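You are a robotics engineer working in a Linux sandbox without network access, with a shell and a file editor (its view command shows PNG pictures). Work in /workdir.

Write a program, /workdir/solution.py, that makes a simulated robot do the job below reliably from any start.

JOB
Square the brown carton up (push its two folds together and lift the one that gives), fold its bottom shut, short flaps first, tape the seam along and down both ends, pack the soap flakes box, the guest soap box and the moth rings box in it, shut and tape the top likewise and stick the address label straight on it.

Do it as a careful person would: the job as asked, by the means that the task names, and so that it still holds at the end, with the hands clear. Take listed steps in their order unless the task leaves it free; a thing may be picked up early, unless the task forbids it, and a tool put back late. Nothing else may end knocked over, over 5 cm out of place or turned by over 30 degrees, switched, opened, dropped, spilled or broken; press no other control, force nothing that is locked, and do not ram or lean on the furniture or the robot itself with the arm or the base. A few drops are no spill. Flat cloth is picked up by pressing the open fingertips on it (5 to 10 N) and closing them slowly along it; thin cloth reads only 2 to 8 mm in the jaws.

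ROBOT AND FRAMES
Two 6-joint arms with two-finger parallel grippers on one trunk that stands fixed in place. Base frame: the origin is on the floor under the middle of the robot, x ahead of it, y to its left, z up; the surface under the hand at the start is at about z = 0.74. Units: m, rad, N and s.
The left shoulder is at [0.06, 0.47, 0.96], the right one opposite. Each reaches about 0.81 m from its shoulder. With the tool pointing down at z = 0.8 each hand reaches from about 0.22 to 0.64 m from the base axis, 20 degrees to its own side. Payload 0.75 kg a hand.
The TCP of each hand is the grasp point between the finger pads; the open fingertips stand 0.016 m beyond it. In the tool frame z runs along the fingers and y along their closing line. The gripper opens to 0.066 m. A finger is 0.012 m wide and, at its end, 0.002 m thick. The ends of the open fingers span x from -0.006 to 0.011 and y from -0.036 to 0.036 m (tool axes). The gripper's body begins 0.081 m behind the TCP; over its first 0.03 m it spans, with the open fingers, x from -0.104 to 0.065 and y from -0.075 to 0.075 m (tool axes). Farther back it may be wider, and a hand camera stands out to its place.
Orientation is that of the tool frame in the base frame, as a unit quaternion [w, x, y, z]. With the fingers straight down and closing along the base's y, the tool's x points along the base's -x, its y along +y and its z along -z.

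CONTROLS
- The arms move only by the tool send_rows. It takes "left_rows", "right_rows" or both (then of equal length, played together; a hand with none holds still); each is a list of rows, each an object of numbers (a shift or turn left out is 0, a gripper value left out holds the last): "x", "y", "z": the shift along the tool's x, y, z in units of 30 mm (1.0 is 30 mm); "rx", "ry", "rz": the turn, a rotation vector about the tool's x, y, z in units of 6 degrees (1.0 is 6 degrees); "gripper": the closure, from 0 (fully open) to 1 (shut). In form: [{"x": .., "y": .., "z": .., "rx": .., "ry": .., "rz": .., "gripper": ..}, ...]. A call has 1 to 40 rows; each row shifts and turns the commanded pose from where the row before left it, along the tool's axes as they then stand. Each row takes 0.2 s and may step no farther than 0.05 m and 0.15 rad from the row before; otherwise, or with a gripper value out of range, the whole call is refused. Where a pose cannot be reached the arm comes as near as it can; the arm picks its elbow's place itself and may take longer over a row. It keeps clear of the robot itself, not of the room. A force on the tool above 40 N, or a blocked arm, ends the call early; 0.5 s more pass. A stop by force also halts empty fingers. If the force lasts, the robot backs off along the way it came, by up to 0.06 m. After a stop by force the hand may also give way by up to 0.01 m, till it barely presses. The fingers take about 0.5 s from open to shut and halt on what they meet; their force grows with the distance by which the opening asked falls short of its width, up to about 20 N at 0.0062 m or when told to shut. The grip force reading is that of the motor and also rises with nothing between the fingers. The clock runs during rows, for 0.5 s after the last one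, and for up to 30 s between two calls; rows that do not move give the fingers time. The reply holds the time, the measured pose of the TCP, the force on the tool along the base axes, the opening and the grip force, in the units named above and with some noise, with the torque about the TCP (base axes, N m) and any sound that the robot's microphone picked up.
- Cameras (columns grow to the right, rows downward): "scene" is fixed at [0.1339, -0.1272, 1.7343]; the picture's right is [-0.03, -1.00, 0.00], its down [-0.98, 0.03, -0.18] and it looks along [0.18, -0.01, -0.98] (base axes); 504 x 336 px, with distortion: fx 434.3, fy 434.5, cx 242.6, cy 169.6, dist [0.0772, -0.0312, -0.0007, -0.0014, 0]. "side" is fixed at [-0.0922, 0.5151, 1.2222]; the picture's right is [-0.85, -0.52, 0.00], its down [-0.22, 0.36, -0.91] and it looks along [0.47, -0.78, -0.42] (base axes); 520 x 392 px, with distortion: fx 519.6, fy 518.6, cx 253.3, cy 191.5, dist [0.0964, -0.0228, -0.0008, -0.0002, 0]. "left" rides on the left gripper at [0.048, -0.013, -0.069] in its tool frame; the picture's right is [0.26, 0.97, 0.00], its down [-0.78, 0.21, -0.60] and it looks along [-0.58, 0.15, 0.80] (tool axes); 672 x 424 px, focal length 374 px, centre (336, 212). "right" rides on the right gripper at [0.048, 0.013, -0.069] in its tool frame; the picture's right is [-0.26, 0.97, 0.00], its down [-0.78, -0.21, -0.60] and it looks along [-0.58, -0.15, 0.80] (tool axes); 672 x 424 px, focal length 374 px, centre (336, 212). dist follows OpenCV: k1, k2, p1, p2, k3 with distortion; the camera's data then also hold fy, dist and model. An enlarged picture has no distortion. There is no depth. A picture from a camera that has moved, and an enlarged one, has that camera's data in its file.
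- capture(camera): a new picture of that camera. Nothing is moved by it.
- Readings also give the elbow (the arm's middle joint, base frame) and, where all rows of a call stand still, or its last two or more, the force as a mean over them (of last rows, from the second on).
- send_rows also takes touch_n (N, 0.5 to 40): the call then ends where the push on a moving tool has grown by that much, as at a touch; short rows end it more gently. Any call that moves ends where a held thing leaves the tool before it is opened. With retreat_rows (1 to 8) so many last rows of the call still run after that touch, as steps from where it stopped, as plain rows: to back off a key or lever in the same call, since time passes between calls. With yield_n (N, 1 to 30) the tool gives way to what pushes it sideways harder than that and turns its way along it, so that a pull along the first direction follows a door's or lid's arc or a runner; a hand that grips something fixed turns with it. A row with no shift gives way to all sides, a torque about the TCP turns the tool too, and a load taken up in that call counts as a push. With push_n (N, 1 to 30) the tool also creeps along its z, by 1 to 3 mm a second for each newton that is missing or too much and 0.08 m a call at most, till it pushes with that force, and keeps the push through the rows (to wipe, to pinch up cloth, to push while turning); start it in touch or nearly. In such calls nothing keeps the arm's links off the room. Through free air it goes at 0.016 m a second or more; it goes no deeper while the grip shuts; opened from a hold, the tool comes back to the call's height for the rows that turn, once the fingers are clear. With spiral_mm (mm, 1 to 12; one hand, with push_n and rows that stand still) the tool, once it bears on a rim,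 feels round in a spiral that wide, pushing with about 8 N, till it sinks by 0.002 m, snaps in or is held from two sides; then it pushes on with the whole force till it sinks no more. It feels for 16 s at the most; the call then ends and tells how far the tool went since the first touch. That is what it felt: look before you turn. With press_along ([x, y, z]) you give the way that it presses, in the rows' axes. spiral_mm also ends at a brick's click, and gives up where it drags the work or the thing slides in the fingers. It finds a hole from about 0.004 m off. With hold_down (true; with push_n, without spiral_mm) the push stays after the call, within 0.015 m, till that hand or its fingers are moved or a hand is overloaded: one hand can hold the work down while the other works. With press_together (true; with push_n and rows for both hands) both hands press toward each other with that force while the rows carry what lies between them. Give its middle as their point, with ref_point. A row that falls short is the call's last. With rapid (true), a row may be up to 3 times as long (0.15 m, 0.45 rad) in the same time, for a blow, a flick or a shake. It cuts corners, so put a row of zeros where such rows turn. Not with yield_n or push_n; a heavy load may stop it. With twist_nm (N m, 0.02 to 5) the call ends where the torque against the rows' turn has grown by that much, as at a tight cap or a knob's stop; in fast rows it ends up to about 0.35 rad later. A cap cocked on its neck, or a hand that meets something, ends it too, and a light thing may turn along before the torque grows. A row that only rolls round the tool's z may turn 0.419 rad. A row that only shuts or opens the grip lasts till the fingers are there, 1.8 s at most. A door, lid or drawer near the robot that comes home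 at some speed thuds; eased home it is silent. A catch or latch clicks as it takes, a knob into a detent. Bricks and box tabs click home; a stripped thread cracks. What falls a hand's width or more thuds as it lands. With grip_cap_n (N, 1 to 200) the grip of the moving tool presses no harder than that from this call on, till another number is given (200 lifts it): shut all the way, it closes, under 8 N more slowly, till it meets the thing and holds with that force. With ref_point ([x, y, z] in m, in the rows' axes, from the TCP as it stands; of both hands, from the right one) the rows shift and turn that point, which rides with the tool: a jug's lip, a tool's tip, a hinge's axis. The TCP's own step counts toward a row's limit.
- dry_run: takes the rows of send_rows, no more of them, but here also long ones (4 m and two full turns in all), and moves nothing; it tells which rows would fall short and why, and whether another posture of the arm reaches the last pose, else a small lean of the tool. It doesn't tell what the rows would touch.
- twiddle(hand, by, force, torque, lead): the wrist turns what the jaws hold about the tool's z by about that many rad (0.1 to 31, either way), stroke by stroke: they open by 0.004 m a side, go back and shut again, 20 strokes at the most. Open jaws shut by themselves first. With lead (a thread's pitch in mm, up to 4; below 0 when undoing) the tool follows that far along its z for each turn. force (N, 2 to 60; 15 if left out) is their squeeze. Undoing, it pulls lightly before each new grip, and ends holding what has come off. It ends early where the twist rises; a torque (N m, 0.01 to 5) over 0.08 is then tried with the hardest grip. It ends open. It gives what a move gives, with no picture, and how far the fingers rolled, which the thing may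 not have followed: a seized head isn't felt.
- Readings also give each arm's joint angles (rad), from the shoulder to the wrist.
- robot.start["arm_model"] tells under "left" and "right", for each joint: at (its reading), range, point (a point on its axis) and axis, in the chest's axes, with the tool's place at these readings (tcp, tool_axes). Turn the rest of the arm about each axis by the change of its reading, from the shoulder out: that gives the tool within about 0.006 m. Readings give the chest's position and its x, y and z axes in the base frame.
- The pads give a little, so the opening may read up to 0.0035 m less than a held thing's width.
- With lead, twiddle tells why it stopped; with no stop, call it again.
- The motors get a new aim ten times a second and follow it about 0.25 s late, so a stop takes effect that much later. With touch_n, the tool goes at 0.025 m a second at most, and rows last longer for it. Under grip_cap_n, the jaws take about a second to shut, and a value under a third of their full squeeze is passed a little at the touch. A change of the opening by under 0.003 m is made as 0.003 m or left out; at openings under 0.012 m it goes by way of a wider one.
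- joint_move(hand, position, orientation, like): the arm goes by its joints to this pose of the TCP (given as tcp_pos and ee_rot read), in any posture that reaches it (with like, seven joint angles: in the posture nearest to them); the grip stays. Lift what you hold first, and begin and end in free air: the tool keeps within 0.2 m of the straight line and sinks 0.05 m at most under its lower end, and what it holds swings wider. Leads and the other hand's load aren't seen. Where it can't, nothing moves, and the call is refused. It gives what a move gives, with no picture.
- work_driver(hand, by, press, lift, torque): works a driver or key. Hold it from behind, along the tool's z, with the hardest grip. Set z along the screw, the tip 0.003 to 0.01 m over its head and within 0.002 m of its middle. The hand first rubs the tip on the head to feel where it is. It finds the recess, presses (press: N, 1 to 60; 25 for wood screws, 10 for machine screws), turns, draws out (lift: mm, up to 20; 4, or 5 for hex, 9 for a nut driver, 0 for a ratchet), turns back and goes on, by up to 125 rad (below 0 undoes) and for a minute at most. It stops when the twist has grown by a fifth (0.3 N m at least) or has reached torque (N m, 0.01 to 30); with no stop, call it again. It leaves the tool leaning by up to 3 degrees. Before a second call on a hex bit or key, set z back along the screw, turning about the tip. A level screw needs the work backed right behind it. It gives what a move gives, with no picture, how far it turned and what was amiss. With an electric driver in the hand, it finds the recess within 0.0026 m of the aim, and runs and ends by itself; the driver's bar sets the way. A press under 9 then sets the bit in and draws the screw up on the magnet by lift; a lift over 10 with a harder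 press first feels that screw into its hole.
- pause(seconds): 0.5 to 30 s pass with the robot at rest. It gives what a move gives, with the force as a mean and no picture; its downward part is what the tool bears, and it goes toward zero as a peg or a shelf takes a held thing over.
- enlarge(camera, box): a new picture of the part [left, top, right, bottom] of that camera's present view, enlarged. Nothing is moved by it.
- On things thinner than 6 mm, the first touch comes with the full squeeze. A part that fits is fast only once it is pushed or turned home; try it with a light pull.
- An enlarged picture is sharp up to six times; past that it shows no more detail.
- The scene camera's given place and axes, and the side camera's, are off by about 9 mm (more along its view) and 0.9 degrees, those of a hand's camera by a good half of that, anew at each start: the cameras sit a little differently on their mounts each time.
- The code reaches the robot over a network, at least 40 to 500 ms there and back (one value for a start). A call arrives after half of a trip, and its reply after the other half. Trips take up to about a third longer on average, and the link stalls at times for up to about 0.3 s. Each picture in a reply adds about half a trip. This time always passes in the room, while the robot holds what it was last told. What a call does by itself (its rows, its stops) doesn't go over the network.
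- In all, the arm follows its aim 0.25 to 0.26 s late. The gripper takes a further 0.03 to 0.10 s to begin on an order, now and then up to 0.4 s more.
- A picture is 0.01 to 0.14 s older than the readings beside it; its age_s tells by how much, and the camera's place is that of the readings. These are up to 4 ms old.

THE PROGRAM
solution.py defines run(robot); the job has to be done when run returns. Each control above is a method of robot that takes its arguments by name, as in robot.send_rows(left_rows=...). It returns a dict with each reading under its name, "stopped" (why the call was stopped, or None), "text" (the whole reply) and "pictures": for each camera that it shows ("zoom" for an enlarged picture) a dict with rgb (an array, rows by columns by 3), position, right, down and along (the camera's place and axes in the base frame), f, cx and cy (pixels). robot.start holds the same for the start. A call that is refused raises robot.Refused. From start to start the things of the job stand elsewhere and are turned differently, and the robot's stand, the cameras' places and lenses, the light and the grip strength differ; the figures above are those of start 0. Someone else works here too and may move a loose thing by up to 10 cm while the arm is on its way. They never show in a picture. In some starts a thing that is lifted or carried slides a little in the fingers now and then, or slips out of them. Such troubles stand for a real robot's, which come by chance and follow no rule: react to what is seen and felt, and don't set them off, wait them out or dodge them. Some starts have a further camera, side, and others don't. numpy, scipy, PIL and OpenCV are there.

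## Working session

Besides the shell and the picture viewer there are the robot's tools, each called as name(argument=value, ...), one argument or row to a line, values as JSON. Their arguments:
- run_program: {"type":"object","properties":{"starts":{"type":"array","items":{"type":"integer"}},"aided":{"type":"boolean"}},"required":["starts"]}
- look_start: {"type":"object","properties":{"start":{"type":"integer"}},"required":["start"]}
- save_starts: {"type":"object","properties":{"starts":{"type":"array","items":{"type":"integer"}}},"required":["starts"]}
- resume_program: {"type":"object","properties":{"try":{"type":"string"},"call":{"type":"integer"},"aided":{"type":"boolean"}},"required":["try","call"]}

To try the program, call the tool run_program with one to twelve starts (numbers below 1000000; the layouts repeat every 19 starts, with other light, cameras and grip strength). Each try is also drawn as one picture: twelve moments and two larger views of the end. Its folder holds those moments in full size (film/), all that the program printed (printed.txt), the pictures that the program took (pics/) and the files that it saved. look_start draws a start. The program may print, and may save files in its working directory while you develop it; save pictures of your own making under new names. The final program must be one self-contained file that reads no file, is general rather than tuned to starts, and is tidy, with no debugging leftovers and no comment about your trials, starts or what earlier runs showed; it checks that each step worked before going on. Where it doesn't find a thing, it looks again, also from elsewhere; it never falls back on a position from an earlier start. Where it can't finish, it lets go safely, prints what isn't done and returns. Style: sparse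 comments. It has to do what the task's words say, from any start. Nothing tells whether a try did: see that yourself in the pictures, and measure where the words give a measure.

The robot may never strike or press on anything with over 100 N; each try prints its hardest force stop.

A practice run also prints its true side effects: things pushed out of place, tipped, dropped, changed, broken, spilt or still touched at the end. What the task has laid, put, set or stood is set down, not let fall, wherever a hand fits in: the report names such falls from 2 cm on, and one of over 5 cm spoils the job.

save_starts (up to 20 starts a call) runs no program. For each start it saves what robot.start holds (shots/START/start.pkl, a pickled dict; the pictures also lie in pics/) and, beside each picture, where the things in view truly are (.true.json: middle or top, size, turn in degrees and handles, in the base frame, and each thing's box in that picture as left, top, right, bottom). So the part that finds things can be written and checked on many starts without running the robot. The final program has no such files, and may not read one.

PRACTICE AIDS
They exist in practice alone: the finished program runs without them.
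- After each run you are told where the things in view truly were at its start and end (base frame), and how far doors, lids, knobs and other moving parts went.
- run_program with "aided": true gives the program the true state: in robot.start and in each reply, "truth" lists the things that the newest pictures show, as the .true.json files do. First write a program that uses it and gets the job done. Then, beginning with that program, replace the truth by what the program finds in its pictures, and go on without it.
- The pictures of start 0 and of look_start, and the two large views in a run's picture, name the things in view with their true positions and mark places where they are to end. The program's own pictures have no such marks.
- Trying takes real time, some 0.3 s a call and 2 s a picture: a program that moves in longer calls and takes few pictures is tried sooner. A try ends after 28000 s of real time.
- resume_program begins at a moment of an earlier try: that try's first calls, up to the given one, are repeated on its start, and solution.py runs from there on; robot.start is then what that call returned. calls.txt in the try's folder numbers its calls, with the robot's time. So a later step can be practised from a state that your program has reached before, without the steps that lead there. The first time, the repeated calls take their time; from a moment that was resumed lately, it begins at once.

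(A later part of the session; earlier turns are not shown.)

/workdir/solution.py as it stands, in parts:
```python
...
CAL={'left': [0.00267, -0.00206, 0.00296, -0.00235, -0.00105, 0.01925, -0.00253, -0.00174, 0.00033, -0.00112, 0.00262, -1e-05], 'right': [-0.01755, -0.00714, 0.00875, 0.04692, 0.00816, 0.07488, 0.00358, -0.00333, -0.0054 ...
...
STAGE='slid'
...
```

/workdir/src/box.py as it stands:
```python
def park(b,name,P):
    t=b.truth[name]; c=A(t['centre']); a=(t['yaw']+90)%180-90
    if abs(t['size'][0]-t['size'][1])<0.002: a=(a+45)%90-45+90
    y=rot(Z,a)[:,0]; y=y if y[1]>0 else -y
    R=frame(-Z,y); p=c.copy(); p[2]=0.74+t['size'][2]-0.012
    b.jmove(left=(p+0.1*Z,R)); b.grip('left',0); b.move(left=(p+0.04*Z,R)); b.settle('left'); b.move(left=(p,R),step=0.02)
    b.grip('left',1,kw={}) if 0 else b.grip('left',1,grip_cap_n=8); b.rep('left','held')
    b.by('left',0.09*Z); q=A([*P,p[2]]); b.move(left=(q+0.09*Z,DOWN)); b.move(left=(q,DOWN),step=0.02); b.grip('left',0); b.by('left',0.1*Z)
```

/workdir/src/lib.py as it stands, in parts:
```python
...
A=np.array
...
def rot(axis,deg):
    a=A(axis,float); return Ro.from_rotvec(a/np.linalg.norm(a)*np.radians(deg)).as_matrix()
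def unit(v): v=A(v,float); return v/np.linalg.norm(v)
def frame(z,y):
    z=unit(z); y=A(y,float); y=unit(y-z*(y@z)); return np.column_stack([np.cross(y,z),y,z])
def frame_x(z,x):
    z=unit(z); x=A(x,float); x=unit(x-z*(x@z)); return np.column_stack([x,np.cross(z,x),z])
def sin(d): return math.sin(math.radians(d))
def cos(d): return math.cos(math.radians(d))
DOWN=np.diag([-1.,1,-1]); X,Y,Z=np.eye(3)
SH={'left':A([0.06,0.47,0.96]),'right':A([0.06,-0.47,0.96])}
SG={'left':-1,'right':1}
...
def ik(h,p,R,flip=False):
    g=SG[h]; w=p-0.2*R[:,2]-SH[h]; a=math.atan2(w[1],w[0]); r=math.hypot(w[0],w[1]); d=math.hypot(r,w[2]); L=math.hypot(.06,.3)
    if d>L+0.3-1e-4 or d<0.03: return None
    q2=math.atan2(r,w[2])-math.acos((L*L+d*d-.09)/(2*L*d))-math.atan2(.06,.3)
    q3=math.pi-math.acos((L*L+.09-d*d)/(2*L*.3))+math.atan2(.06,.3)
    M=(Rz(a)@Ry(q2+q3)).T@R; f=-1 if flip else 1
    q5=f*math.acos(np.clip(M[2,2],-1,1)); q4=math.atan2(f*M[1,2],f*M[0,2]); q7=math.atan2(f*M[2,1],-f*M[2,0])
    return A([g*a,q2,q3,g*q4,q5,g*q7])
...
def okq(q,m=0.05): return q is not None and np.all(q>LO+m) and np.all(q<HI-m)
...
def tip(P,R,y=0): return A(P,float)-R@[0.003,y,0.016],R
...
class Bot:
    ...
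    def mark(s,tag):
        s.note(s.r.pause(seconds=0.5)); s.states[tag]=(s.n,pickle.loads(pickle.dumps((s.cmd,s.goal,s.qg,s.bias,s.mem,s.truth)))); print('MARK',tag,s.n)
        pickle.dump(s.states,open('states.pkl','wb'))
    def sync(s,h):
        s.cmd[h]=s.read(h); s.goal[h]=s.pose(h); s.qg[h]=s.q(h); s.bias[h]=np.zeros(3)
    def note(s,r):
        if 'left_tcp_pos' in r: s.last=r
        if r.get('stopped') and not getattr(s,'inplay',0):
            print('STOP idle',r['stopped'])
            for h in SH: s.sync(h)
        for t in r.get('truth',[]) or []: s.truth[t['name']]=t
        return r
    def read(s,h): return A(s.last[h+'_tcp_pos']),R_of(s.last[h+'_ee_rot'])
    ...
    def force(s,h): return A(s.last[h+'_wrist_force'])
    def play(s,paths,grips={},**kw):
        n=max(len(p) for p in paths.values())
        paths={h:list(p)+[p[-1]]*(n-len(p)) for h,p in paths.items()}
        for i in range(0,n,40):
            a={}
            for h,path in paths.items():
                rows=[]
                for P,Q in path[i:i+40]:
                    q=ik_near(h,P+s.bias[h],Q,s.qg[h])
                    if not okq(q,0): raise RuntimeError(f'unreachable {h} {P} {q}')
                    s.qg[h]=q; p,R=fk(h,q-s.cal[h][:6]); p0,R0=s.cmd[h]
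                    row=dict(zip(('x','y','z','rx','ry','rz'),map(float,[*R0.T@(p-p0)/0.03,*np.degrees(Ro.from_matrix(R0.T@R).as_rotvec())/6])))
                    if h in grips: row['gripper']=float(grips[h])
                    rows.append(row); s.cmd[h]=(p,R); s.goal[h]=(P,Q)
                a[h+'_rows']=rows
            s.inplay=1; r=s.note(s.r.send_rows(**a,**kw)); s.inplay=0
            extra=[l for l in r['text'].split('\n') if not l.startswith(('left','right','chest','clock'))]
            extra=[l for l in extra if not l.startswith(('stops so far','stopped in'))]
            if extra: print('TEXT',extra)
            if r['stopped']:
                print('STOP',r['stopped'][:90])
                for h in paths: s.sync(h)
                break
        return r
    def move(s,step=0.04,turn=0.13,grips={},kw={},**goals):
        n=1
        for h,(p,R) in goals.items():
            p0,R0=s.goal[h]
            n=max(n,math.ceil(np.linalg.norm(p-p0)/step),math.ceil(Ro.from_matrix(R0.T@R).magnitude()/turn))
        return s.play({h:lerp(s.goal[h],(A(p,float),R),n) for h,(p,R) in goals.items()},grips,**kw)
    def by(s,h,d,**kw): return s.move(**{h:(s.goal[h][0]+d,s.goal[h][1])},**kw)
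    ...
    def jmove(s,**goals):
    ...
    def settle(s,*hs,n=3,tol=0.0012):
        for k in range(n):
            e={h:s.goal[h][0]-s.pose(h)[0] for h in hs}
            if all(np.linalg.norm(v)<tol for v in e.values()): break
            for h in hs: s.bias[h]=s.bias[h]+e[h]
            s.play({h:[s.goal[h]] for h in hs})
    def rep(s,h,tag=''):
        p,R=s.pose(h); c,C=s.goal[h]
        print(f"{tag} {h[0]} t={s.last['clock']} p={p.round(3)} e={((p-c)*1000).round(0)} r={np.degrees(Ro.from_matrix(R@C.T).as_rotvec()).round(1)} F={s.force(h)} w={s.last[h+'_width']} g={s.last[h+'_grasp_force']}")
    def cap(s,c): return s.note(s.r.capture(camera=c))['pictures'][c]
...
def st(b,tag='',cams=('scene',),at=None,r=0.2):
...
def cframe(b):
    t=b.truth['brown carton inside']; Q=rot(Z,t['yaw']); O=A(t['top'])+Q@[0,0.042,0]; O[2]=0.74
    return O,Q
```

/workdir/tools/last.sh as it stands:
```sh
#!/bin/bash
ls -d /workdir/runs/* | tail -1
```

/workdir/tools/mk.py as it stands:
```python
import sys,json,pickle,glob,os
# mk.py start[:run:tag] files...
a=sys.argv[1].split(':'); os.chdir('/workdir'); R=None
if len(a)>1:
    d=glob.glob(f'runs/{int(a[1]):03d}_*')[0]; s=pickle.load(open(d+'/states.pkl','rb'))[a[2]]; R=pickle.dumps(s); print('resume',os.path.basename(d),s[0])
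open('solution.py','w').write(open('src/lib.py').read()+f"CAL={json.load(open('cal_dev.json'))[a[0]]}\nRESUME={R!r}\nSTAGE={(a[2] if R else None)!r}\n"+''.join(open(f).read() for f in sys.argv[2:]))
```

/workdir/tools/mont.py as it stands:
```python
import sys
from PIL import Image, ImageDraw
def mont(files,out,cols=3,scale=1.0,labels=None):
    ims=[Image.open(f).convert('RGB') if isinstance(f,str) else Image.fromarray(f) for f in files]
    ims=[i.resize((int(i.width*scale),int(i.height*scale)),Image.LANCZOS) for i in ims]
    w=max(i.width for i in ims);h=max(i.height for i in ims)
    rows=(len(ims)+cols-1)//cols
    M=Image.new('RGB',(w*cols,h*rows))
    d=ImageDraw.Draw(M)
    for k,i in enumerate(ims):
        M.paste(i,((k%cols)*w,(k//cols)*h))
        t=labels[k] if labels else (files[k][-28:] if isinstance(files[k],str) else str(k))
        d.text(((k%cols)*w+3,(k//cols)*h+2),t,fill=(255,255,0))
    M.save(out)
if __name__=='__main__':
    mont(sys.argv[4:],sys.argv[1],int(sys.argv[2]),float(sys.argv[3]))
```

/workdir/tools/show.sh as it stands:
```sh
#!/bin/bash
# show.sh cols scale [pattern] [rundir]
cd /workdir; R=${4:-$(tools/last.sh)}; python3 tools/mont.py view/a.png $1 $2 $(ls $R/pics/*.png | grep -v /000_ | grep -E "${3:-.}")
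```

resume_program(
  try="017_start6",
  call=49,
  aided=true,
)

```text
start 6: the program ran to its end; ended at 100 s after 33 calls; force stops 0; side effects: none; picture: runs/021_start6/film.png
truly, at the start (base frame, m): brown carton middle [0.375, -0.055, 0.742], turned -94.0 degrees; soap flakes box middle [0.381, 0.119, 0.77], turned -148.0 degrees; brown carton inside top [0.333, -0.052, 0.818], turned -94.0 degrees; guest soap box middle [0.365, 0.24, 0.76], turned 172.0 degrees; moth rings box middle [0.243, 0.165, 0.771], turned -102.0 degrees; address label middle [0.513, 0.165, 0.815], turned -86.0 degrees; brown carton left wall middle [0.377, -0.025, 0.748], turned to 2.0 degrees (shut 90.0, open 0.0); brown carton left bottom flap middle [0.295, -0.02, 0.748], turned to 0.0 degrees (shut 90.0, open 0.0); brown carton front bottom flap middle [0.289, -0.05, 0.742], turned to 0.0 degrees (shut 90.0, open 0.0); brown carton back wall middle [0.366, -0.205, 0.751], turned to 178.0 degrees (shut 90.0, open 0.0); brown carton left top flap middle [0.46, -0.031, 0.748], turned to 0.0 degrees (shut 90.0, open 0.0); brown carton back bottom flap middle [0.279, -0.199, 0.751], turned to 0.0 degrees (shut 90.0, open 0.0); brown carton front top flap middle [0.462, -0.061, 0.742], turned to 0.0 degrees (shut 90.0, open 0.0); brown carton right wall middle [0.364, -0.235, 0.744], turned to 2.0 degrees (shut 90.0, open 0.0); brown carton back top flap middle [0.452, -0.211, 0.751], turned to 0.0 degrees (shut 90.0, open 0.0); brown carton right bottom flap middle [0.281, -0.229, 0.744], turned to -0.0 degrees (shut 90.0, open 0.0)
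truly, at the end (base frame, m): brown carton middle [0.381, 0.003, 0.742], turned -95.0 degrees; soap flakes box middle [0.36, 0.419, 0.77], turned -90.0 degrees; brown carton inside top [0.34, 0.006, 0.818], turned -95.0 degrees; guest soap box middle [0.362, 0.519, 0.76], turned 90.0 degrees; moth rings box middle [0.281, 0.448, 0.771], turned -90.0 degrees; address label middle [0.513, 0.165, 0.815], turned -86.0 degrees; brown carton back wall middle [0.37, -0.146, 0.751], turned to 178.0 degrees (shut 90.0, open 0.0); brown carton right wall middle [0.367, -0.177, 0.744], turned to 2.0 degrees (shut 90.0, open 0.0); brown carton back top flap middle [0.456, -0.153, 0.751], turned to 0.0 degrees (shut 90.0, open 0.0); brown carton back bottom flap middle [0.284, -0.14, 0.751], turned to 0.0 degrees (shut 90.0, open 0.0); brown carton left wall middle [0.384, 0.033, 0.748], turned to 2.0 degrees (shut 90.0, open 0.0); brown carton right bottom flap middle [0.285, -0.17, 0.744], turned to -0.0 degrees (shut 90.0, open 0.0); brown carton front top flap middle [0.468, -0.004, 0.742], turned to 0.0 degrees (shut 90.0, open 0.0); brown carton front bottom flap middle [0.295, 0.01, 0.742], turned to 0.0 degrees (shut 90.0, open 0.0); brown carton right top flap middle [0.449, -0.183, 0.744], turned to -0.0 degrees (shut 90.0, open 0.0); brown carton left top flap middle [0.466, 0.026, 0.748], turned to 0.0 degrees (shut 90.0, open 0.0)
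truly, parts that move: brown carton left wall turns from 90 (shut) to 0 (open) degrees: 2 at the start, 2 to 2 on the way, 2 at the end; brown carton left bottom flap turns from 90 (shut) to 0 (open) degrees: 0 at the start, 0 to 0 on the way, 0 at the end; brown carton front bottom flap turns from 90 (shut) to 0 (open) degrees: 0 at the start, 0 to 0 on the way, 0 at the end; brown carton back wall turns from 90 (shut) to 0 (open) degrees: 178 at the start, 178 to 178 on the way, 178 at the end; brown carton left top flap turns from 90 (shut) to 0 (open) degrees: 0 at the start, 0 to 0 on the way, 0 at the end; brown carton back bottom flap turns from 90 (shut) to 0 (open) degrees: 0 at the start, 0 to 0 on the way, 0 at the end; brown carton front top flap turns from 90 (shut) to 0 (open) degrees: 0 at the start, 0 to 0 on the way, 0 at the end; brown carton right wall turns from 90 (shut) to 0 (open) degrees: 2 at the start, 2 to 2 on the way, 2 at the end
 l t=78.1 p=[ 0.377 -0.08   0.768] e=[-0.  1. 16.] r=[ 0.3  0.1 -0.2] F=[-8.1 11.4  3.6] w=0.0 g=24.0
 r t=78.1 p=[ 0.259 -0.19   0.786] e=[ 0.  5. 20.] r=[ 0.8 -0.6  0.1] F=[1.4 1.2 2.5] w=0.066 g=0.0
 r t=79.6 p=[ 0.271 -0.196  0.784] e=[-4. -0. 18.] r=[ 0.3 -0.4 -0.1] F=[-3.2 -5.1  2.4] w=0.066 g=0.1
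 r t=81.2 p=[ 0.271 -0.2    0.785] e=[-6. -3.  7.] r=[-0.9  0.6  0. ] F=[-1.1 -2.3 -5.3] w=0.066 g=0.1
a10 | C None None None | in [0.34, 0.006, 0.818] -95.0 | BB=0.0 BT=0.0 FB=0.0 FT=0.0 LB=0.0 LT=0.0 RB=-0.0 RT=-0.0 RW=2.0
 r t=84.2 p=[ 0.275 -0.2    0.796] e=[-6. -3.  7.] r=[-0.9  0.6  0.1] F=[-1.8 -1.7 -4.6] w=0.066 g=0.0
a20 | C None None None | in [0.34, 0.006, 0.818] -95.0 | BB=0.0 BT=0.0 FB=0.0 FT=0.0 LB=0.0 LT=0.0 RB=-0.0 RT=-0.0 RW=2.0
 r t=86.9 p=[ 0.29  -0.201  0.813] e=[-5. -3.  6.] r=[-0.7  0.8  0.4] F=[-2.4 -1.5 -5.5] w=0.066 g=0.0
a40 | C None None None | in [0.34, 0.006, 0.818] -95.0 | BB=0.0 BT=0.0 FB=0.0 FT=0.0 LB=0.0 LT=0.0 RB=-0.0 RT=-0.0 RW=2.0
 r t=89.7 p=[ 0.316 -0.202  0.832] e=[-7. -1.  7.] r=[-0.9  0.7  0.1] F=[-1.6 -1.2 -4.2] w=0.066 g=0.1
a70 | C None None None | in [0.34, 0.005, 0.818] -95.0 | BB=0.0 BT=0.0 FB=0.0 FT=0.0 LB=0.0 LT=0.0 RB=-0.0 RT=-0.0 RW=2.0
 r t=92.5 p=[ 0.347 -0.203  0.845] e=[-5.  0. 17.] r=[ 0.5 -0.2  0.1] F=[-5.4 -6.2  0.6] w=0.066 g=0.1
a100 | C None None None | in [0.34, 0.005, 0.818] -95.0 | BB=0.0 BT=0.0 FB=0.0 FT=0.0 LB=0.0 LT=0.0 RB=-0.0 RT=-0.0 RW=2.0
back | C None None None | in [0.34, 0.005, 0.818] -95.0 | BB=0.0 BT=0.0 FB=0.0 FT=0.0 LB=0.0 LT=0.0 RB=-0.0 RT=-0.0 RW=2.0
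free | C [0.381, 0.003, 0.742] -95.0 0 | in [0.34, 0.006, 0.818] -95.0 | BB=0.0 BT=0.0 FB=0.0 FT=0.0 LT=0.0 RB=-0.0 RT=-0.0 RW=2.0
MARK flap 82
```

```bash
cd /workdir && grep -vE "^(left|right)_(ee_rot|moment|width|grasp|joint|elbow)|^chest" $(tools/last.sh)/texts.txt | head -60 | cut -c1-400
```

```text
--- 50 capture
taken
--- 51 send_rows
clock: 73.6
left_tcp_pos: [0.3771, -0.0792, 0.8179]
left_wrist_force: [2.4, -2.1, 2.2]
right_tcp_pos: [0.2603, -0.1873, 0.821]
right_wrist_force: [3.0, 6.6, -3.1]
left joints allow a turn about the tool's z of: [3.665, -2.269]
right joints allow a turn about the tool's z of: [3.142, -2.793]
--- 52 send_rows
clock: 74.8
left_tcp_pos: [0.378, -0.0801, 0.7797]
left_wrist_force: [1.4, -3.2, 2.7]
right_tcp_pos: [0.2609, -0.1819, 0.7882]
right_wrist_force: [1.4, 2.4, 2.8]
left joints allow a turn about the tool's z of: [3.665, -2.269]
right joints allow a turn about the tool's z of: [3.142, 0.0]
--- 53 send_rows
clock: 75.6
left_tcp_pos: [0.3769, -0.0792, 0.7726]
left_wrist_force: [-2.0, 2.7, 2.3]
right_tcp_pos: [0.2606, -0.1824, 0.7874]
right_wrist_force: [0.3, 1.4, 2.6]
right hand out of reach, approached as far as the arm can: row 1 (row 1: the arm would meet the robot's body; short by 0.011 m and 0.0 rad)
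left joints allow a turn about the tool's z of: [3.665, -2.269]
right joints allow a turn about the tool's z of: [3.142, 0.0]
--- 54 send_rows
clock: 76.5
left_tcp_pos: [0.3778, -0.0797, 0.7706]
left_wrist_force: [-9.0, 11.5, 1.6]
right_tcp_pos: [0.2605, -0.1827, 0.7872]
right_wrist_force: [1.0, 1.9, 2.1]
right hand out of reach, approached as far as the arm can: row 1 (row 1: the arm would meet the robot's body; short by 0.01 m and 0.0 rad)
left joints allow a turn about the tool's z of: [3.665, -2.269]
right joints allow a turn about the tool's z of: [3.142, 0.0]
--- 55 send_rows
clock: 77.3
left_tcp_pos: [0.378, -0.0802, 0.7726]
left_wrist_force: [-8.6, 10.2, 2.0]
right_tcp_pos: [0.2604, -0.1829, 0.7871]
right_wrist_force: [1.2, 1.4, 2.5]
right hand out of reach, approached as far as the arm can: row 1 (row 1: the arm would meet the robot's body; short by 0.009 m and 0.0 rad)
left joints allow a turn about the tool's z of: [3.665, -2.269]
right joints allow a turn about the tool's z of: [3.142, 0.0]
--- 56 send_rows
clock: 78.1
left_tcp_pos: [0.3786, -0.0794, 0.7677]
left_wrist_force: [-8.1, 11.4, 3.6]
right_tcp_pos: [0.2603, -0.1827, 0.7867]
right_wrist_force: [1.4, 1.2, 2.5]
right hand out of reach, approached as far as the arm can: row 1 (row 1: the arm would meet the robot's body; short by 0.004 m and 0.0 rad)
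left joints allow a turn about the tool's z of: [3.665, -2.269]
right joints allow a turn about the tool's z of: [3.142, 0.0]
--- 57 send_rows
clock: 79.6
left_tcp_pos: [0.3789, -0.0796, 0.7677]
left_wrist_force: [-6.6, 10.0, 2.4]
right_tcp_pos: [0.2718, -0.189, 0.7845]
right_wrist_force: [-3.2, -5.1, 2.4]
```

```bash
cd /workdir && python3 - <<'EOF'
s=open('src/lib.py').read()
old=s[s.index("            extra=[l for l in r['text']"):s.index("            if r['stopped']:\n                print('STOP',")]
s=s.replace(old,"""            extra=[l for l in r['text'].split('\\n') if not l.startswith(('left_','right_','chest','clock','left joints','right joints','stops so far','stopped in'))]
            if extra: print('TEXT',[l[:200] for l in extra])
            short=[h for h in paths if h+' hand out of reach' in r['text']]
            for h in short: s.sync(h)
            if short: r['stopped']=r['stopped'] or 'short'
""")
open('src/lib.py','w').write(s)
EOF
cat > src/e4.py <<'EOF'
def run(robot):
    import re
    b=Bot(robot,CAL)
    b.move(left=(A([0.35,0.45,1.05]),DOWN))
    p0,R0=b.cmd['right']
    def row(a,c): return dict(zip(('x','y','z','rx','ry','rz'),map(float,[*a[1].T@(c[0]-a[0])/0.03,*np.degrees(Ro.from_matrix(a[1].T@c[1]).as_rotvec())/6])))
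    def probe(R,a,c):
        P=[(p0,R0),(A([0.36,a[1],0.98]),R),(A(a),R),(A(c),R)]
        t=robot.dry_run(right_rows=[row(u,v) for u,v in zip(P,P[1:])])['text']
        m=re.findall(r'row (\d): ([^;]*); short by ([\d.]+) m',t)
        if not m: return t[:200].replace('\n','|')
        return [(k,w[-12:],(A(c)+unit(A(a)-c)*float(d)).round(3)) for k,w,d in m]
    print(robot.dry_run(right_rows=[{'x':10}])['text'])
    for name,R in (('cam',DOWN),('rail',frame_x(-Z,Y)),('lump',frame_x(-Z,[1,0.3,0]))):
        for z in (0.70,0.76,0.79,0.82,0.85,0.9,1.0): print(name,z,probe(R,[0.36,-0.15,z],[0.0,-0.15,z]))
    for y in (0,-0.3,-0.45):
        for z in (0.76,0.9): print('cam y',y,z,probe(DOWN,[0.36,y,z],[0.0,y,z]))
    for x in (0.1,0.15): print('down',x,probe(DOWN,[x,-0.15,1.0],[x,-0.15,0.7]))
EOF
python3 tools/mk.py 6 src/e4.py
```

```text
(no output)
```

run_program(
  starts=[6],
)

```text
start 6: the program ran to its end; ended at 6 s after 31 calls; force stops 0; side effects: none; picture: runs/022_start6/film.png
truly, at the start (base frame, m): brown carton middle [0.375, -0.055, 0.742], turned -94.0 degrees; soap flakes box middle [0.381, 0.119, 0.77], turned -148.0 degrees; brown carton inside top [0.333, -0.052, 0.818], turned -94.0 degrees; guest soap box middle [0.365, 0.24, 0.76], turned 172.0 degrees; moth rings box middle [0.243, 0.165, 0.771], turned -102.0 degrees; address label middle [0.513, 0.165, 0.815], turned -86.0 degrees; brown carton left wall middle [0.377, -0.025, 0.748], turned to 2.0 degrees (shut 90.0, open 0.0); brown carton left bottom flap middle [0.295, -0.02, 0.748], turned to 0.0 degrees (shut 90.0, open 0.0); brown carton front bottom flap middle [0.289, -0.05, 0.742], turned to 0.0 degrees (shut 90.0, open 0.0); brown carton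 back wall middle [0.366, -0.205, 0.751], turned to 178.0 degrees (shut 90.0, open 0.0); brown carton left top flap middle [0.46, -0.031, 0.748], turned to 0.0 degrees (shut 90.0, open 0.0); brown carton back bottom flap middle [0.279, -0.199, 0.751], turned to 0.0 degrees (shut 90.0, open 0.0); brown carton front top flap middle [0.462, -0.061, 0.742], turned to 0.0 degrees (shut 90.0, open 0.0); brown carton right wall middle [0.364, -0.235, 0.744], turned to 2.0 degrees (shut 90.0, open 0.0); brown carton back top flap middle [0.452, -0.211, 0.751], turned to 0.0 degrees (shut 90.0, open 0.0); brown carton right bottom flap middle [0.281, -0.229, 0.744], turned to -0.0 degrees (shut 90.0, open 0.0)
truly, at the end (base frame, m): brown carton middle [0.375, -0.055, 0.742], turned -94.0 degrees; soap flakes box middle [0.381, 0.119, 0.77], turned -148.0 degrees; brown carton inside top [0.333, -0.052, 0.818], turned -94.0 degrees; guest soap box middle [0.365, 0.24, 0.76], turned 172.0 degrees; moth rings box middle [0.243, 0.165, 0.771], turned -102.0 degrees; address label middle [0.513, 0.165, 0.815], turned -86.0 degrees; brown carton left wall middle [0.377, -0.025, 0.748], turned to 2.0 degrees (shut 90.0, open 0.0); brown carton left bottom flap middle [0.295, -0.02, 0.748], turned to 0.0 degrees (shut 90.0, open 0.0); brown carton front bottom flap middle [0.289, -0.05, 0.742], turned to 0.0 degrees (shut 90.0, open 0.0); brown carton back wall middle [0.366, -0.205, 0.751], turned to 178.0 degrees (shut 90.0, open 0.0); brown carton left top flap middle [0.46, -0.031, 0.748], turned to 0.0 degrees (shut 90.0, open 0.0); brown carton back bottom flap middle [0.279, -0.199, 0.751], turned to 0.0 degrees (shut 90.0, open 0.0); brown carton front top flap middle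 [0.462, -0.061, 0.742], turned to 0.0 degrees (shut 90.0, open 0.0); brown carton right wall middle [0.364, -0.235, 0.744], turned to 2.0 degrees (shut 90.0, open 0.0); brown carton back top flap middle [0.452, -0.211, 0.751], turned to 0.0 degrees (shut 90.0, open 0.0); brown carton right bottom flap middle [0.281, -0.229, 0.744], turned to -0.0 degrees (shut 90.0, open 0.0)
truly, parts that move: brown carton left wall turns from 90 (shut) to 0 (open) degrees: 2 at the start, 2 to 2 on the way, 2 at the end; brown carton left bottom flap turns from 90 (shut) to 0 (open) degrees: 0 at the start, 0 to 0 on the way, 0 at the end; brown carton front bottom flap turns from 90 (shut) to 0 (open) degrees: 0 at the start, 0 to 0 on the way, 0 at the end; brown carton back wall turns from 90 (shut) to 0 (open) degrees: 178 at the start, 178 to 178 on the way, 178 at the end; brown carton left top flap turns from 90 (shut) to 0 (open) degrees: 0 at the start, 0 to 0 on the way, 0 at the end; brown carton back bottom flap turns from 90 (shut) to 0 (open) degrees: 0 at the start, 0 to 0 on the way, 0 at the end; brown carton front top flap turns from 90 (shut) to 0 (open) degrees: 0 at the start, 0 to 0 on the way, 0 at the end; brown carton right wall turns from 90 (shut) to 0 (open) degrees: 2 at the start, 2 to 2 on the way, 2 at the end
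every row is in reach
cam 0.7 [('3', "robot's body", array([ 0.24, -0.15,  0.7 ]))]
cam 0.76 [('3', "robot's body", array([ 0.212, -0.15 ,  0.76 ]))]
cam 0.79 [('3', "robot's body", array([ 0.198, -0.15 ,  0.79 ]))]
cam 0.82 [('3', "robot's body", array([ 0.19, -0.15,  0.82]))]
cam 0.85 every row is in reach
cam 0.9 every row is in reach
cam 1.0 every row is in reach
rail 0.7 [('3', "robot's body", array([ 0.251, -0.15 ,  0.7  ]))]
rail 0.76 [('3', "robot's body", array([ 0.235, -0.15 ,  0.76 ]))]
rail 0.79 [('3', "robot's body", array([ 0.232, -0.15 ,  0.79 ]))]
rail 0.82 [('3', "robot's body", array([ 0.218, -0.15 ,  0.82 ]))]
rail 0.85 [('3', 'he shoulder)', array([ 0.082, -0.15 ,  0.85 ]))]
rail 0.9 [('3', 'he shoulder)', array([ 0.082, -0.15 ,  0.9  ]))]
rail 1.0 [('3', 'he shoulder)', array([ 0.084, -0.15 ,  1.   ]))]
lump 0.7 [('1', 'he shoulder)', array([ 0.015, -0.15 ,  0.7  ]))]
lump 0.76 [('1', 'he shoulder)', array([ 0.015, -0.15 ,  0.76 ]))]
lump 0.79 [('1', 'he shoulder)', array([ 0.015, -0.15 ,  0.79 ]))]
lump 0.82 [('1', 'he shoulder)', array([ 0.015, -0.15 ,  0.82 ]))]
lump 0.85 [('1', 'he shoulder)', array([ 0.015, -0.15 ,  0.85 ]))]
lump 0.9 [('1', 'he shoulder)', array([ 0.015, -0.15 ,  0.9  ]))]
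lump 1.0 [('1', 'he shoulder)', array([ 0.015, -0.15 ,  1.   ]))]
cam y 0 0.76 [('3', "robot's body", array([0.204, 0.   , 0.76 ]))]
cam y 0 0.9 every row is in reach
cam y -0.3 0.76 [('3', "robot's body", array([ 0.232, -0.3  ,  0.76 ]))]
cam y -0.3 0.9 every row is in reach
cam y -0.45 0.76 [('3', "robot's body", array([ 0.23, -0.45,  0.76]))]
cam y -0.45 0.9 [('3', "robot's body", array([ 0.173, -0.45 ,  0.9  ]))]
down 0.1 [('3', "robot's body", array([ 0.1  , -0.15 ,  0.848]))]
down 0.15 [('3', "robot's body", array([ 0.15 , -0.15 ,  0.849]))]
```

```bash
cd /workdir
cat > src/e3.py <<'EOF'
def run(robot):
    b=Bot(robot,CAL)
    b.cap('scene'); O,Q=cframe(b); ex,ey=Q[:,0],Q[:,1]
    P=lambda x,y,z: O+Q@[x,y,z]
    look_=lambda t,c=('side',): st(b,t,c,P(0.1,-0.05,0.04),0.17)
    if STAGE=='slid':
        RL=frame(-Z*cos(25)+ex*sin(25),-ex); RR=frame(-Z*cos(6)+ey*sin(6),-ex)
        def F(y,z): return tip(P(0.21,y-0.005,z),RR)
        b.move(left=tip(P(0.08,0,0.06),RL),right=F(-0.13,0.06))
        b.move(left=tip(P(0.08,0,0.03),RL),right=F(-0.13,0.015),step=0.02); b.settle('left','right')
        b.move(left=tip(P(0.08,0,-0.003),RL),right=F(-0.128,0.002),step=0.01); b.rep('left'); b.rep('right')
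        def G(a):
            r=np.interp(a,[0,30,60,100],[0.068,0.066,0.062,0.058]); return F(-0.05-r*cos(a),0.003+r*sin(a)+np.interp(a,[0,40,90],[0,0,0.008]))
        b.move(right=G(0),step=0.005); b.rep('right'); th=0
        for t in (10,20,40,70,100):
            b.play({'right':[G(a) for a in np.linspace(th,t,5)[1:]]}); th=t; b.rep('right'); look_(f'a{t}')
        b.by('right',-0.025*ey,step=0.01); look_('back'); b.move(right=(b.goal['right'][0]+0.06*Z,RR),left=(b.goal['left'][0]+0.12*Z,RL)); look_('free',('side','scene'))
        b.mark('flap')
EOF
python3 tools/mk.py 6:17:slid src/box.py src/e3.py
```

```text
resume 017_start6 49
```

resume_program(
  try="017_start6",
  call=49,
  aided=true,
)

```text
start 6: the program ran to its end; ended at 96 s after 31 calls; force stops 0; side effects: none; picture: runs/023_start6/film.png
truly, at the start (base frame, m): brown carton middle [0.375, -0.055, 0.742], turned -94.0 degrees; soap flakes box middle [0.381, 0.119, 0.77], turned -148.0 degrees; brown carton inside top [0.333, -0.052, 0.818], turned -94.0 degrees; guest soap box middle [0.365, 0.24, 0.76], turned 172.0 degrees; moth rings box middle [0.243, 0.165, 0.771], turned -102.0 degrees; address label middle [0.513, 0.165, 0.815], turned -86.0 degrees; brown carton left wall middle [0.377, -0.025, 0.748], turned to 2.0 degrees (shut 90.0, open 0.0); brown carton left bottom flap middle [0.295, -0.02, 0.748], turned to 0.0 degrees (shut 90.0, open 0.0); brown carton front bottom flap middle [0.289, -0.05, 0.742], turned to 0.0 degrees (shut 90.0, open 0.0); brown carton back wall middle [0.366, -0.205, 0.751], turned to 178.0 degrees (shut 90.0, open 0.0); brown carton left top flap middle [0.46, -0.031, 0.748], turned to 0.0 degrees (shut 90.0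, open 0.0); brown carton back bottom flap middle [0.279, -0.199, 0.751], turned to 0.0 degrees (shut 90.0, open 0.0); brown carton front top flap middle [0.462, -0.061, 0.742], turned to 0.0 degrees (shut 90.0, open 0.0); brown carton right wall middle [0.364, -0.235, 0.744], turned to 2.0 degrees (shut 90.0, open 0.0); brown carton back top flap middle [0.452, -0.211, 0.751], turned to 0.0 degrees (shut 90.0, open 0.0); brown carton right bottom flap middle [0.281, -0.229, 0.744], turned to -0.0 degrees (shut 90.0, open 0.0)
truly, at the end (base frame, m): brown carton middle [0.381, 0.003, 0.742], turned -95.0 degrees; soap flakes box middle [0.36, 0.419, 0.77], turned -90.0 degrees; brown carton inside top [0.339, 0.007, 0.818], turned -95.0 degrees; guest soap box middle [0.362, 0.519, 0.76], turned 90.0 degrees; moth rings box middle [0.281, 0.448, 0.771], turned -90.0 degrees; address label middle [0.513, 0.165, 0.815], turned -86.0 degrees; brown carton right bottom flap middle [0.285, -0.17, 0.744], turned to -0.0 degrees (shut 90.0, open 0.0); brown carton back wall middle [0.369, -0.146, 0.751], turned to 178.0 degrees (shut 90.0, open 0.0); brown carton back bottom flap middle [0.283, -0.139, 0.751], turned to 0.0 degrees (shut 90.0, open 0.0); brown carton right wall middle [0.367, -0.176, 0.744], turned to 2.0 degrees (shut 90.0, open 0.0); brown carton left wall middle [0.383, 0.033, 0.748], turned to 2.0 degrees (shut 90.0, open 0.0); brown carton back top flap middle [0.455, -0.153, 0.751], turned to 0.0 degrees (shut 90.0, open 0.0); brown carton front top flap middle [0.467, -0.003, 0.742], turned to 0.0 degrees (shut 90.0, open 0.0); brown carton front bottom flap middle [0.295, 0.01, 0.742], turned to 0.0 degrees (shut 90.0, open 0.0); brown carton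 left top flap middle [0.466, 0.027, 0.748], turned to 0.0 degrees (shut 90.0, open 0.0); brown carton left bottom flap middle [0.301, 0.04, 0.748], turned to 0.0 degrees (shut 90.0, open 0.0)
truly, parts that move: brown carton left wall turns from 90 (shut) to 0 (open) degrees: 2 at the start, 2 to 2 on the way, 2 at the end; brown carton left bottom flap turns from 90 (shut) to 0 (open) degrees: 0 at the start, 0 to 0 on the way, 0 at the end; brown carton front bottom flap turns from 90 (shut) to 0 (open) degrees: 0 at the start, 0 to 0 on the way, 0 at the end; brown carton back wall turns from 90 (shut) to 0 (open) degrees: 178 at the start, 178 to 178 on the way, 178 at the end; brown carton left top flap turns from 90 (shut) to 0 (open) degrees: 0 at the start, 0 to 0 on the way, 0 at the end; brown carton back bottom flap turns from 90 (shut) to 0 (open) degrees: 0 at the start, 0 to 0 on the way, 0 at the end; brown carton front top flap turns from 90 (shut) to 0 (open) degrees: 0 at the start, 0 to 0 on the way, 0 at the end; brown carton right wall turns from 90 (shut) to 0 (open) degrees: 2 at the start, 2 to 2 on the way, 2 at the end
TEXT ["right hand out of reach, approached as far as the arm can: row 1 (row 1: the arm would meet the robot's body; short by 0.008 m and 0.0 rad)"]
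STOP short
TEXT ["right hand out of reach, approached as far as the arm can: row 1 (row 1: the arm would meet the robot's body; short by 0.006 m and 0.0 rad)"]
STOP short
 l t=74.8 p=[ 0.377 -0.068  0.769] e=[0. 0. 0.] r=[0. 0. 0.] F=[-7.3  9.   3.7] w=0.0 g=23.9
 r t=74.8 p=[ 0.232 -0.192  0.775] e=[0. 0. 0.] r=[0. 0. 0.] F=[1.  3.  3.5] w=0.0 g=24.9
TEXT ["right hand out of reach, approached as far as the arm can: row 1 (row 1: the arm would meet the robot's body; short by 0.004 m and 0.0 rad)"]
STOP short
 r t=75.6 p=[ 0.232 -0.192  0.775] e=[0. 0. 0.] r=[0. 0. 0.] F=[0.6 1.8 2.8] w=0.0 g=25.4
TEXT ["right hand out of reach, approached as far as the arm can: row 1 (row 1: the arm would meet the robot's body; short by 0.017 m and 0.017 rad)"]
STOP short
 r t=76.4 p=[ 0.232 -0.192  0.774] e=[0. 0. 0.] r=[0. 0. 0.] F=[1.2 2.6 1.9] w=0.0 g=24.7
a10 | C None None None | in [0.34, 0.006, 0.818] -95.0 | BB=0.0 BT=0.0 FB=0.0 FT=0.0 LB=0.0 LT=0.0 RB=-0.0 RT=-0.0 RW=2.0
 r t=79.3 p=[ 0.242 -0.202  0.775] e=[-5. -5. -7.] r=[-0.9  0.9 -0.1] F=[-2.6 -3.3 -1.7] w=0.0 g=24.9
a20 | C None None None | in [0.34, 0.006, 0.818] -95.0 | BB=0.0 BT=0.0 FB=0.0 FT=0.0 LB=0.0 LT=0.0 RB=-0.0 RT=-0.0 RW=2.0
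 r t=82.1 p=[ 0.254 -0.205  0.788] e=[ -7.  -7. -13.] r=[-1.6  1.6 -0.1] F=[-1.  -1.7 -5.4] w=0.0 g=24.7
a40 | C None None None | in [0.34, 0.006, 0.818] -95.0 | BB=0.0 BT=0.0 FB=0.0 FT=0.0 LB=0.0 LT=0.0 RB=-0.0 RT=-0.0 RW=2.0
 r t=84.8 p=[ 0.283 -0.206  0.808] e=[ -6.  -6. -13.] r=[-1.5  1.5  0.2] F=[-1.5 -2.8 -4.3] w=0.0 g=24.9
a70 | C None None None | in [0.34, 0.006, 0.818] -95.0 | BB=0.0 BT=0.0 FB=0.0 FT=0.0 LB=0.0 LT=0.0 RB=-0.0 RT=-0.0 RW=2.0
 r t=87.6 p=[ 0.315 -0.206  0.821] e=[-5. -2. -4.] r=[-0.4  0.7 -0.2] F=[-5.2 -5.1  1.1] w=0.0 g=25.3
a100 | C None None None | in [0.34, 0.006, 0.818] -95.0 | BB=0.0 BT=0.0 FB=0.0 FT=0.0 LB=0.0 LT=0.0 RB=-0.0 RT=-0.0 RW=2.0
back | C None None None | in [0.34, 0.006, 0.818] -95.0 | BB=0.0 BT=0.0 FB=0.0 FT=0.0 LB=0.0 LT=0.0 RB=-0.0 RT=-0.0 RW=2.0
free | C [0.381, 0.003, 0.742] -95.0 0 | in [0.339, 0.007, 0.818] -95.0 | BB=0.0 BT=0.0 FB=0.0 FT=0.0 LB=0.0 LT=0.0 RB=-0.0 RW=2.0
MARK flap 80
```

```bash
cd /workdir && tools/show.sh 4 0.6 zoom
```

```text
(no output)
```

View /workdir/view/a.png

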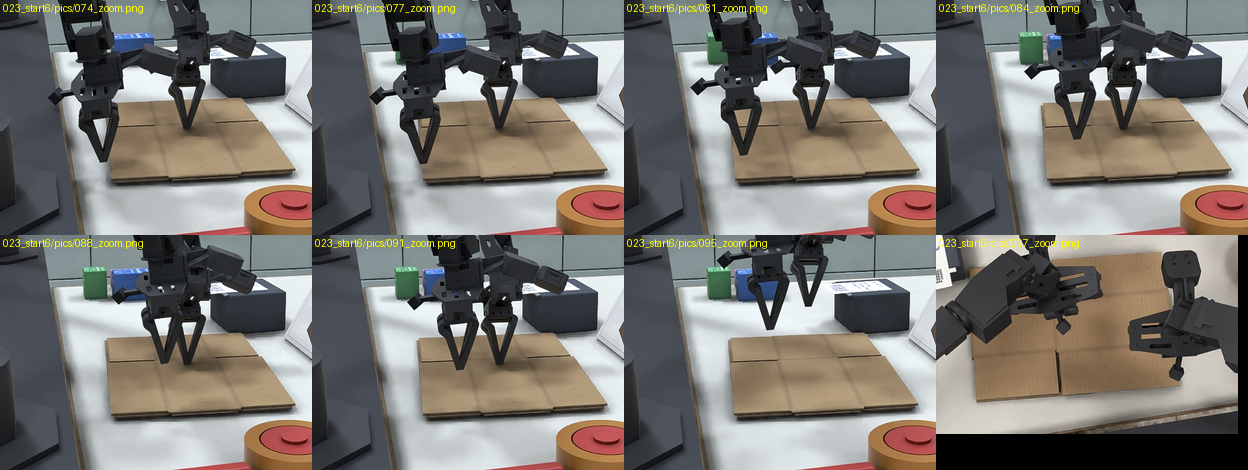

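```bash
cd /workdir && cat > src/e3.py <<'EOF'
def run(robot):
    b=Bot(robot,CAL)
    b.cap('scene'); O,Q=cframe(b); ex,ey=Q[:,0],Q[:,1]
    P=lambda x,y,z: O+Q@[x,y,z]
    look_=lambda t,c=('side',): st(b,t,c,P(0.1,-0.05,0.04),0.17)
    if STAGE=='slid':
        RL=frame(-Z*cos(25)+ex*sin(25),-ex); RR=frame(-Z*cos(17)-ex*sin(17),-ex)
        def F(x,y,z): return tip(P(x,y,z),RR)
        b.move(left=tip(P(0.11,-0.025,0.06),RL),right=F(0.268,-0.108,0.06))
        b.move(left=tip(P(0.11,-0.025,0.03),RL),right=F(0.268,-0.108,0.015),step=0.02); b.settle('left','right')
        b.move(left=tip(P(0.11,-0.025,-0.003),RL),right=F(0.266,-0.108,0.002),step=0.01); b.rep('left'); b.rep('right')
        def G(a): return F(0.24,-0.05-0.058*cos(a),0.003+0.058*sin(a)+np.interp(a,[0,20],[0,0.01]))
        b.move(right=G(0),step=0.005); b.rep('right'); th=0
        for t in (10,20,40,70,100):
            b.play({'right':[G(a) for a in np.linspace(th,t,5)[1:]]}); th=t; b.rep('right'); look_(f'a{t}')
        b.by('right',0.035*ex,step=0.01); look_('back'); b.move(right=(b.goal['right'][0]+0.06*Z,RR),left=(b.goal['left'][0]+0.12*Z,RL)); look_('free',('side','scene'))
        b.mark('flap')
EOF
python3 tools/mk.py 6:17:slid src/box.py src/e3.py
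```

```text
resume 017_start6 49
```

resume_program(
  try="017_start6",
  call=49,
  aided=true,
)

```text
start 6: the program ran to its end; ended at 100 s after 33 calls; force stops 0; side effects: none; picture: runs/024_start6/film.png
truly, at the start (base frame, m): brown carton middle [0.375, -0.055, 0.742], turned -94.0 degrees; soap flakes box middle [0.381, 0.119, 0.77], turned -148.0 degrees; brown carton inside top [0.333, -0.052, 0.818], turned -94.0 degrees; guest soap box middle [0.365, 0.24, 0.76], turned 172.0 degrees; moth rings box middle [0.243, 0.165, 0.771], turned -102.0 degrees; address label middle [0.513, 0.165, 0.815], turned -86.0 degrees; brown carton left wall middle [0.377, -0.025, 0.748], turned to 2.0 degrees (shut 90.0, open 0.0); brown carton left bottom flap middle [0.295, -0.02, 0.748], turned to 0.0 degrees (shut 90.0, open 0.0); brown carton front bottom flap middle [0.289, -0.05, 0.742], turned to 0.0 degrees (shut 90.0, open 0.0); brown carton back wall middle [0.366, -0.205, 0.751], turned to 178.0 degrees (shut 90.0, open 0.0); brown carton left top flap middle [0.46, -0.031, 0.748], turned to 0.0 degrees (shut 90.0, open 0.0); brown carton back bottom flap middle [0.279, -0.199, 0.751], turned to 0.0 degrees (shut 90.0, open 0.0); brown carton front top flap middle [0.462, -0.061, 0.742], turned to 0.0 degrees (shut 90.0, open 0.0); brown carton right wall middle [0.364, -0.235, 0.744], turned to 2.0 degrees (shut 90.0, open 0.0); brown carton back top flap middle [0.452, -0.211, 0.751], turned to 0.0 degrees (shut 90.0, open 0.0); brown carton right bottom flap middle [0.281, -0.229, 0.744], turned to -0.0 degrees (shut 90.0, open 0.0)
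truly, at the end (base frame, m): soap flakes box middle [0.36, 0.419, 0.77], turned -90.0 degrees; brown carton inside top [0.349, 0.006, 0.818], turned -97.0 degrees; guest soap box middle [0.362, 0.519, 0.76], turned 90.0 degrees; moth rings box middle [0.281, 0.448, 0.771], turned -90.0 degrees; address label middle [0.513, 0.165, 0.815], turned -86.0 degrees; brown carton back wall middle [0.371, -0.148, 0.751], turned to 178.0 degrees (shut 90.0, open 0.0); brown carton back bottom flap middle [0.285, -0.137, 0.752], turned to -1.3 degrees (shut 90.0, open 0.0); brown carton right wall middle [0.367, -0.178, 0.744], turned to 2.0 degrees (shut 90.0, open 0.0); brown carton right bottom flap middle [0.285, -0.167, 0.744], turned to 0.2 degrees (shut 90.0, open 0.0); brown carton front bottom flap middle [0.305, 0.012, 0.742], turned to 0.0 degrees (shut 90.0, open 0.0); brown carton back top flap middle [0.457, -0.159, 0.751], turned to 0.0 degrees (shut 90.0, open 0.0); brown carton left wall middle [0.394, 0.03, 0.748], turned to 2.0 degrees (shut 90.0, open 0.0); brown carton right top flap middle [0.449, -0.189, 0.744], turned to 0.0 degrees (shut 90.0, open 0.0); brown carton left bottom flap middle [0.312, 0.041, 0.748], turned to 0.0 degrees (shut 90.0, open 0.0); brown carton front top flap middle [0.476, -0.011, 0.742], turned to 0.0 degrees (shut 90.0, open 0.0); brown carton left top flap middle [0.476, 0.02, 0.748], turned to 0.0 degrees (shut 90.0, open 0.0)
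truly, parts that move: brown carton left wall turns from 90 (shut) to 0 (open) degrees: 2 at the start, 2 to 2 on the way, 2 at the end; brown carton left bottom flap turns from 90 (shut) to 0 (open) degrees: 0 at the start, 0 to 0 on the way, 0 at the end; brown carton front bottom flap turns from 90 (shut) to 0 (open) degrees: 0 at the start, 0 to 0 on the way, 0 at the end; brown carton back wall turns from 90 (shut) to 0 (open) degrees: 178 at the start, 178 to 178 on the way, 178 at the end; brown carton left top flap turns from 90 (shut) to 0 (open) degrees: 0 at the start, 0 to 0 on the way, 0 at the end; brown carton back bottom flap turns from 90 (shut) to 0 (open) degrees: 0 at the start, -1.3 to 0.4 on the way, -1.3 at the end; brown carton front top flap turns from 90 (shut) to 0 (open) degrees: 0 at the start, 0 to 0 on the way, 0 at the end; brown carton right wall turns from 90 (shut) to 0 (open) degrees: 2 at the start, 2 to 2 on the way, 2 at the end
 l t=77.1 p=[ 0.352 -0.102  0.767] e=[ 2. -4. 16.] r=[-1.  -0.6  0.1] F=[-6.9 11.7 12.9] w=0.0 g=24.1
 r t=77.1 p=[ 0.251 -0.26   0.757] e=[-3. -2. -0.] r=[ 0.8 -0.5 -0.2] F=[-0.5 -1.9  3.2] w=0.0 g=25.3
 r t=78.9 p=[ 0.25  -0.243  0.756] e=[ -6. -11.  -3.] r=[ 0.1  0.1 -0.1] F=[-10.8 -19.3  15.4] w=0.0 g=25.2
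 r t=80.4 p=[ 0.248 -0.242  0.762] e=[ -9. -10. -11.] r=[-0.6  1.  -0. ] F=[ 0.2 -2.1 -0.4] w=0.0 g=24.3
a10 | C None None None | in [0.35, 0.003, 0.82] -97.0 | BB=-0.0 BT=0.0 FB=0.0 FT=0.0 LB=0.0 LT=0.0 RB=0.2 RT=0.0 RW=2.0
 r t=83.3 p=[ 0.251 -0.241  0.778] e=[ -9.  -8. -10.] r=[-0.3  0.8  0.3] F=[-2.2 -0.4 -5. ] w=0.0 g=24.7
a20 | C None None None | in [0.35, 0.001, 0.822] -97.0 | BB=-1.3 BT=0.0 FB=0.0 FT=0.0 LB=0.0 LT=0.0 RB=0.2 RT=0.0 RW=2.0
 r t=86.1 p=[ 0.261 -0.242  0.795] e=[ -9.  -9. -11.] r=[-0.2  0.7 -0.1] F=[-2.6 -1.1 -5.3] w=0.0 g=24.4
a40 | C None None None | in [0.35, 0.0, 0.822] -97.0 | BB=-1.3 BT=0.0 FB=0.0 FT=0.0 LB=0.0 LT=0.0 RB=0.2 RT=0.0 RW=2.0
 r t=88.8 p=[ 0.285 -0.242  0.813] e=[ -9.  -7. -10.] r=[0.1 0.8 0.1] F=[-2.  -0.9 -4.7] w=0.0 g=25.2
a70 | C None None None | in [0.35, 0.0, 0.822] -97.0 | BB=-1.3 BT=0.0 FB=0.0 FT=0.0 LB=0.0 LT=0.0 RB=0.2 RT=0.0 RW=2.0
 r t=91.6 p=[ 0.317 -0.243  0.822] e=[-7. -5. -3.] r=[ 1.1 -0.2 -0.1] F=[-5.4 -3.3  0.6] w=0.0 g=24.5
a100 | C None None None | in [0.35, 0.0, 0.822] -97.0 | BB=-1.3 BT=0.0 FB=0.0 FT=0.0 LB=0.0 LT=0.0 RB=0.2 RT=0.0 RW=2.0
back | C None None None | in [0.35, 0.0, 0.822] -97.0 | BB=-1.3 BT=0.0 FB=0.0 FT=0.0 LB=0.0 LT=0.0 RB=0.2 RT=0.0 RW=2.0
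free | C None None None | in [0.349, 0.006, 0.818] -97.0 | BB=-1.3 BT=0.0 FB=0.0 FT=0.0 LB=0.0 LT=0.0 RB=0.2 RT=0.0 RW=2.0
MARK flap 82
```

```bash
cd /workdir && tools/show.sh 4 0.6 zoom
```

```text
(no output)
```

View /workdir/view/a.png

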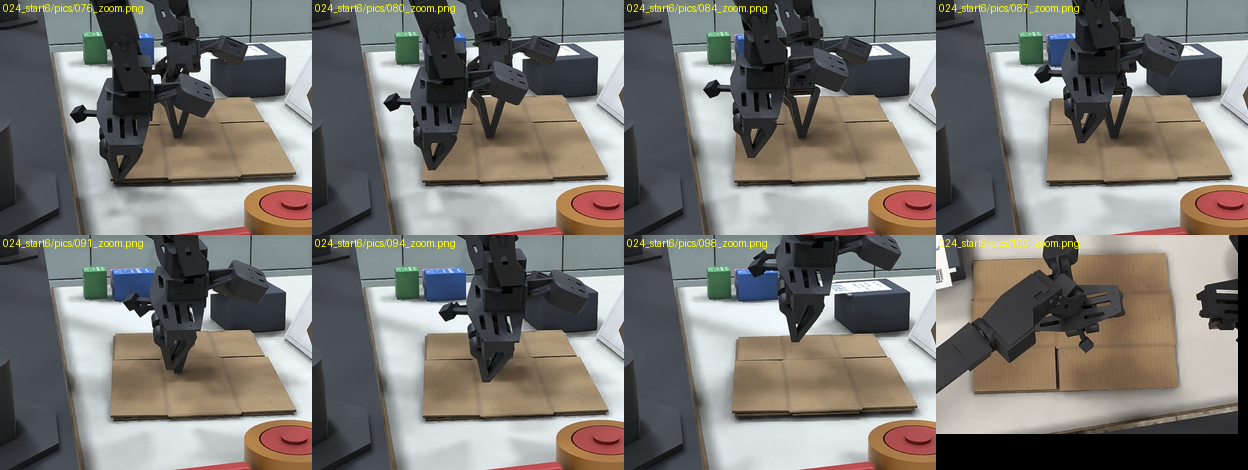

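```bash
cd /workdir && cat > src/e4.py <<'EOF'
def run(robot):
    b=Bot(robot,CAL); b.cal={h:np.zeros(12) for h in SH}
    for h in SH: b.sync(h)
    rng=np.random.default_rng(1); log=[]
    def rec():
        log.append({h:dict(qc=b.qg[h].copy(),q=b.q(h),F=b.force(h),M=A(b.last[h+'_moment'])) for h in SH})
    b.move(left=(A([0.35,0.3,1.0]),DOWN),right=(A([0.35,-0.3,1.0]),DOWN))
    for k in range(14):
        g={}
        for h in SH:
            s=-SG[h]
            while 1:
                p=A([rng.uniform(0.25,0.42),s*rng.uniform(0.17,0.45),rng.uniform(0.93,1.1)]); R=rot(rng.normal(size=3),rng.uniform(0,35))@DOWN
                q=ik(h,p,R)
                if okq(q,0.2) and q[4]>0.4: break
            g[h]=q
        b.jmove(**g); rec()
        if k%2==0: b.note(b.r.pause(seconds=1.0)); rec()
        for a in (0.008,0.03):
            d={h:rng.choice([-1,1],6)*a for h in SH}
            b.jmove(**{h:b.qg[h]+d[h] for h in SH}); rec()
    pickle.dump(log,open('fric.pkl','wb'))
EOF
python3 tools/mk.py 6 src/e4.py
```

```text
(no output)
```

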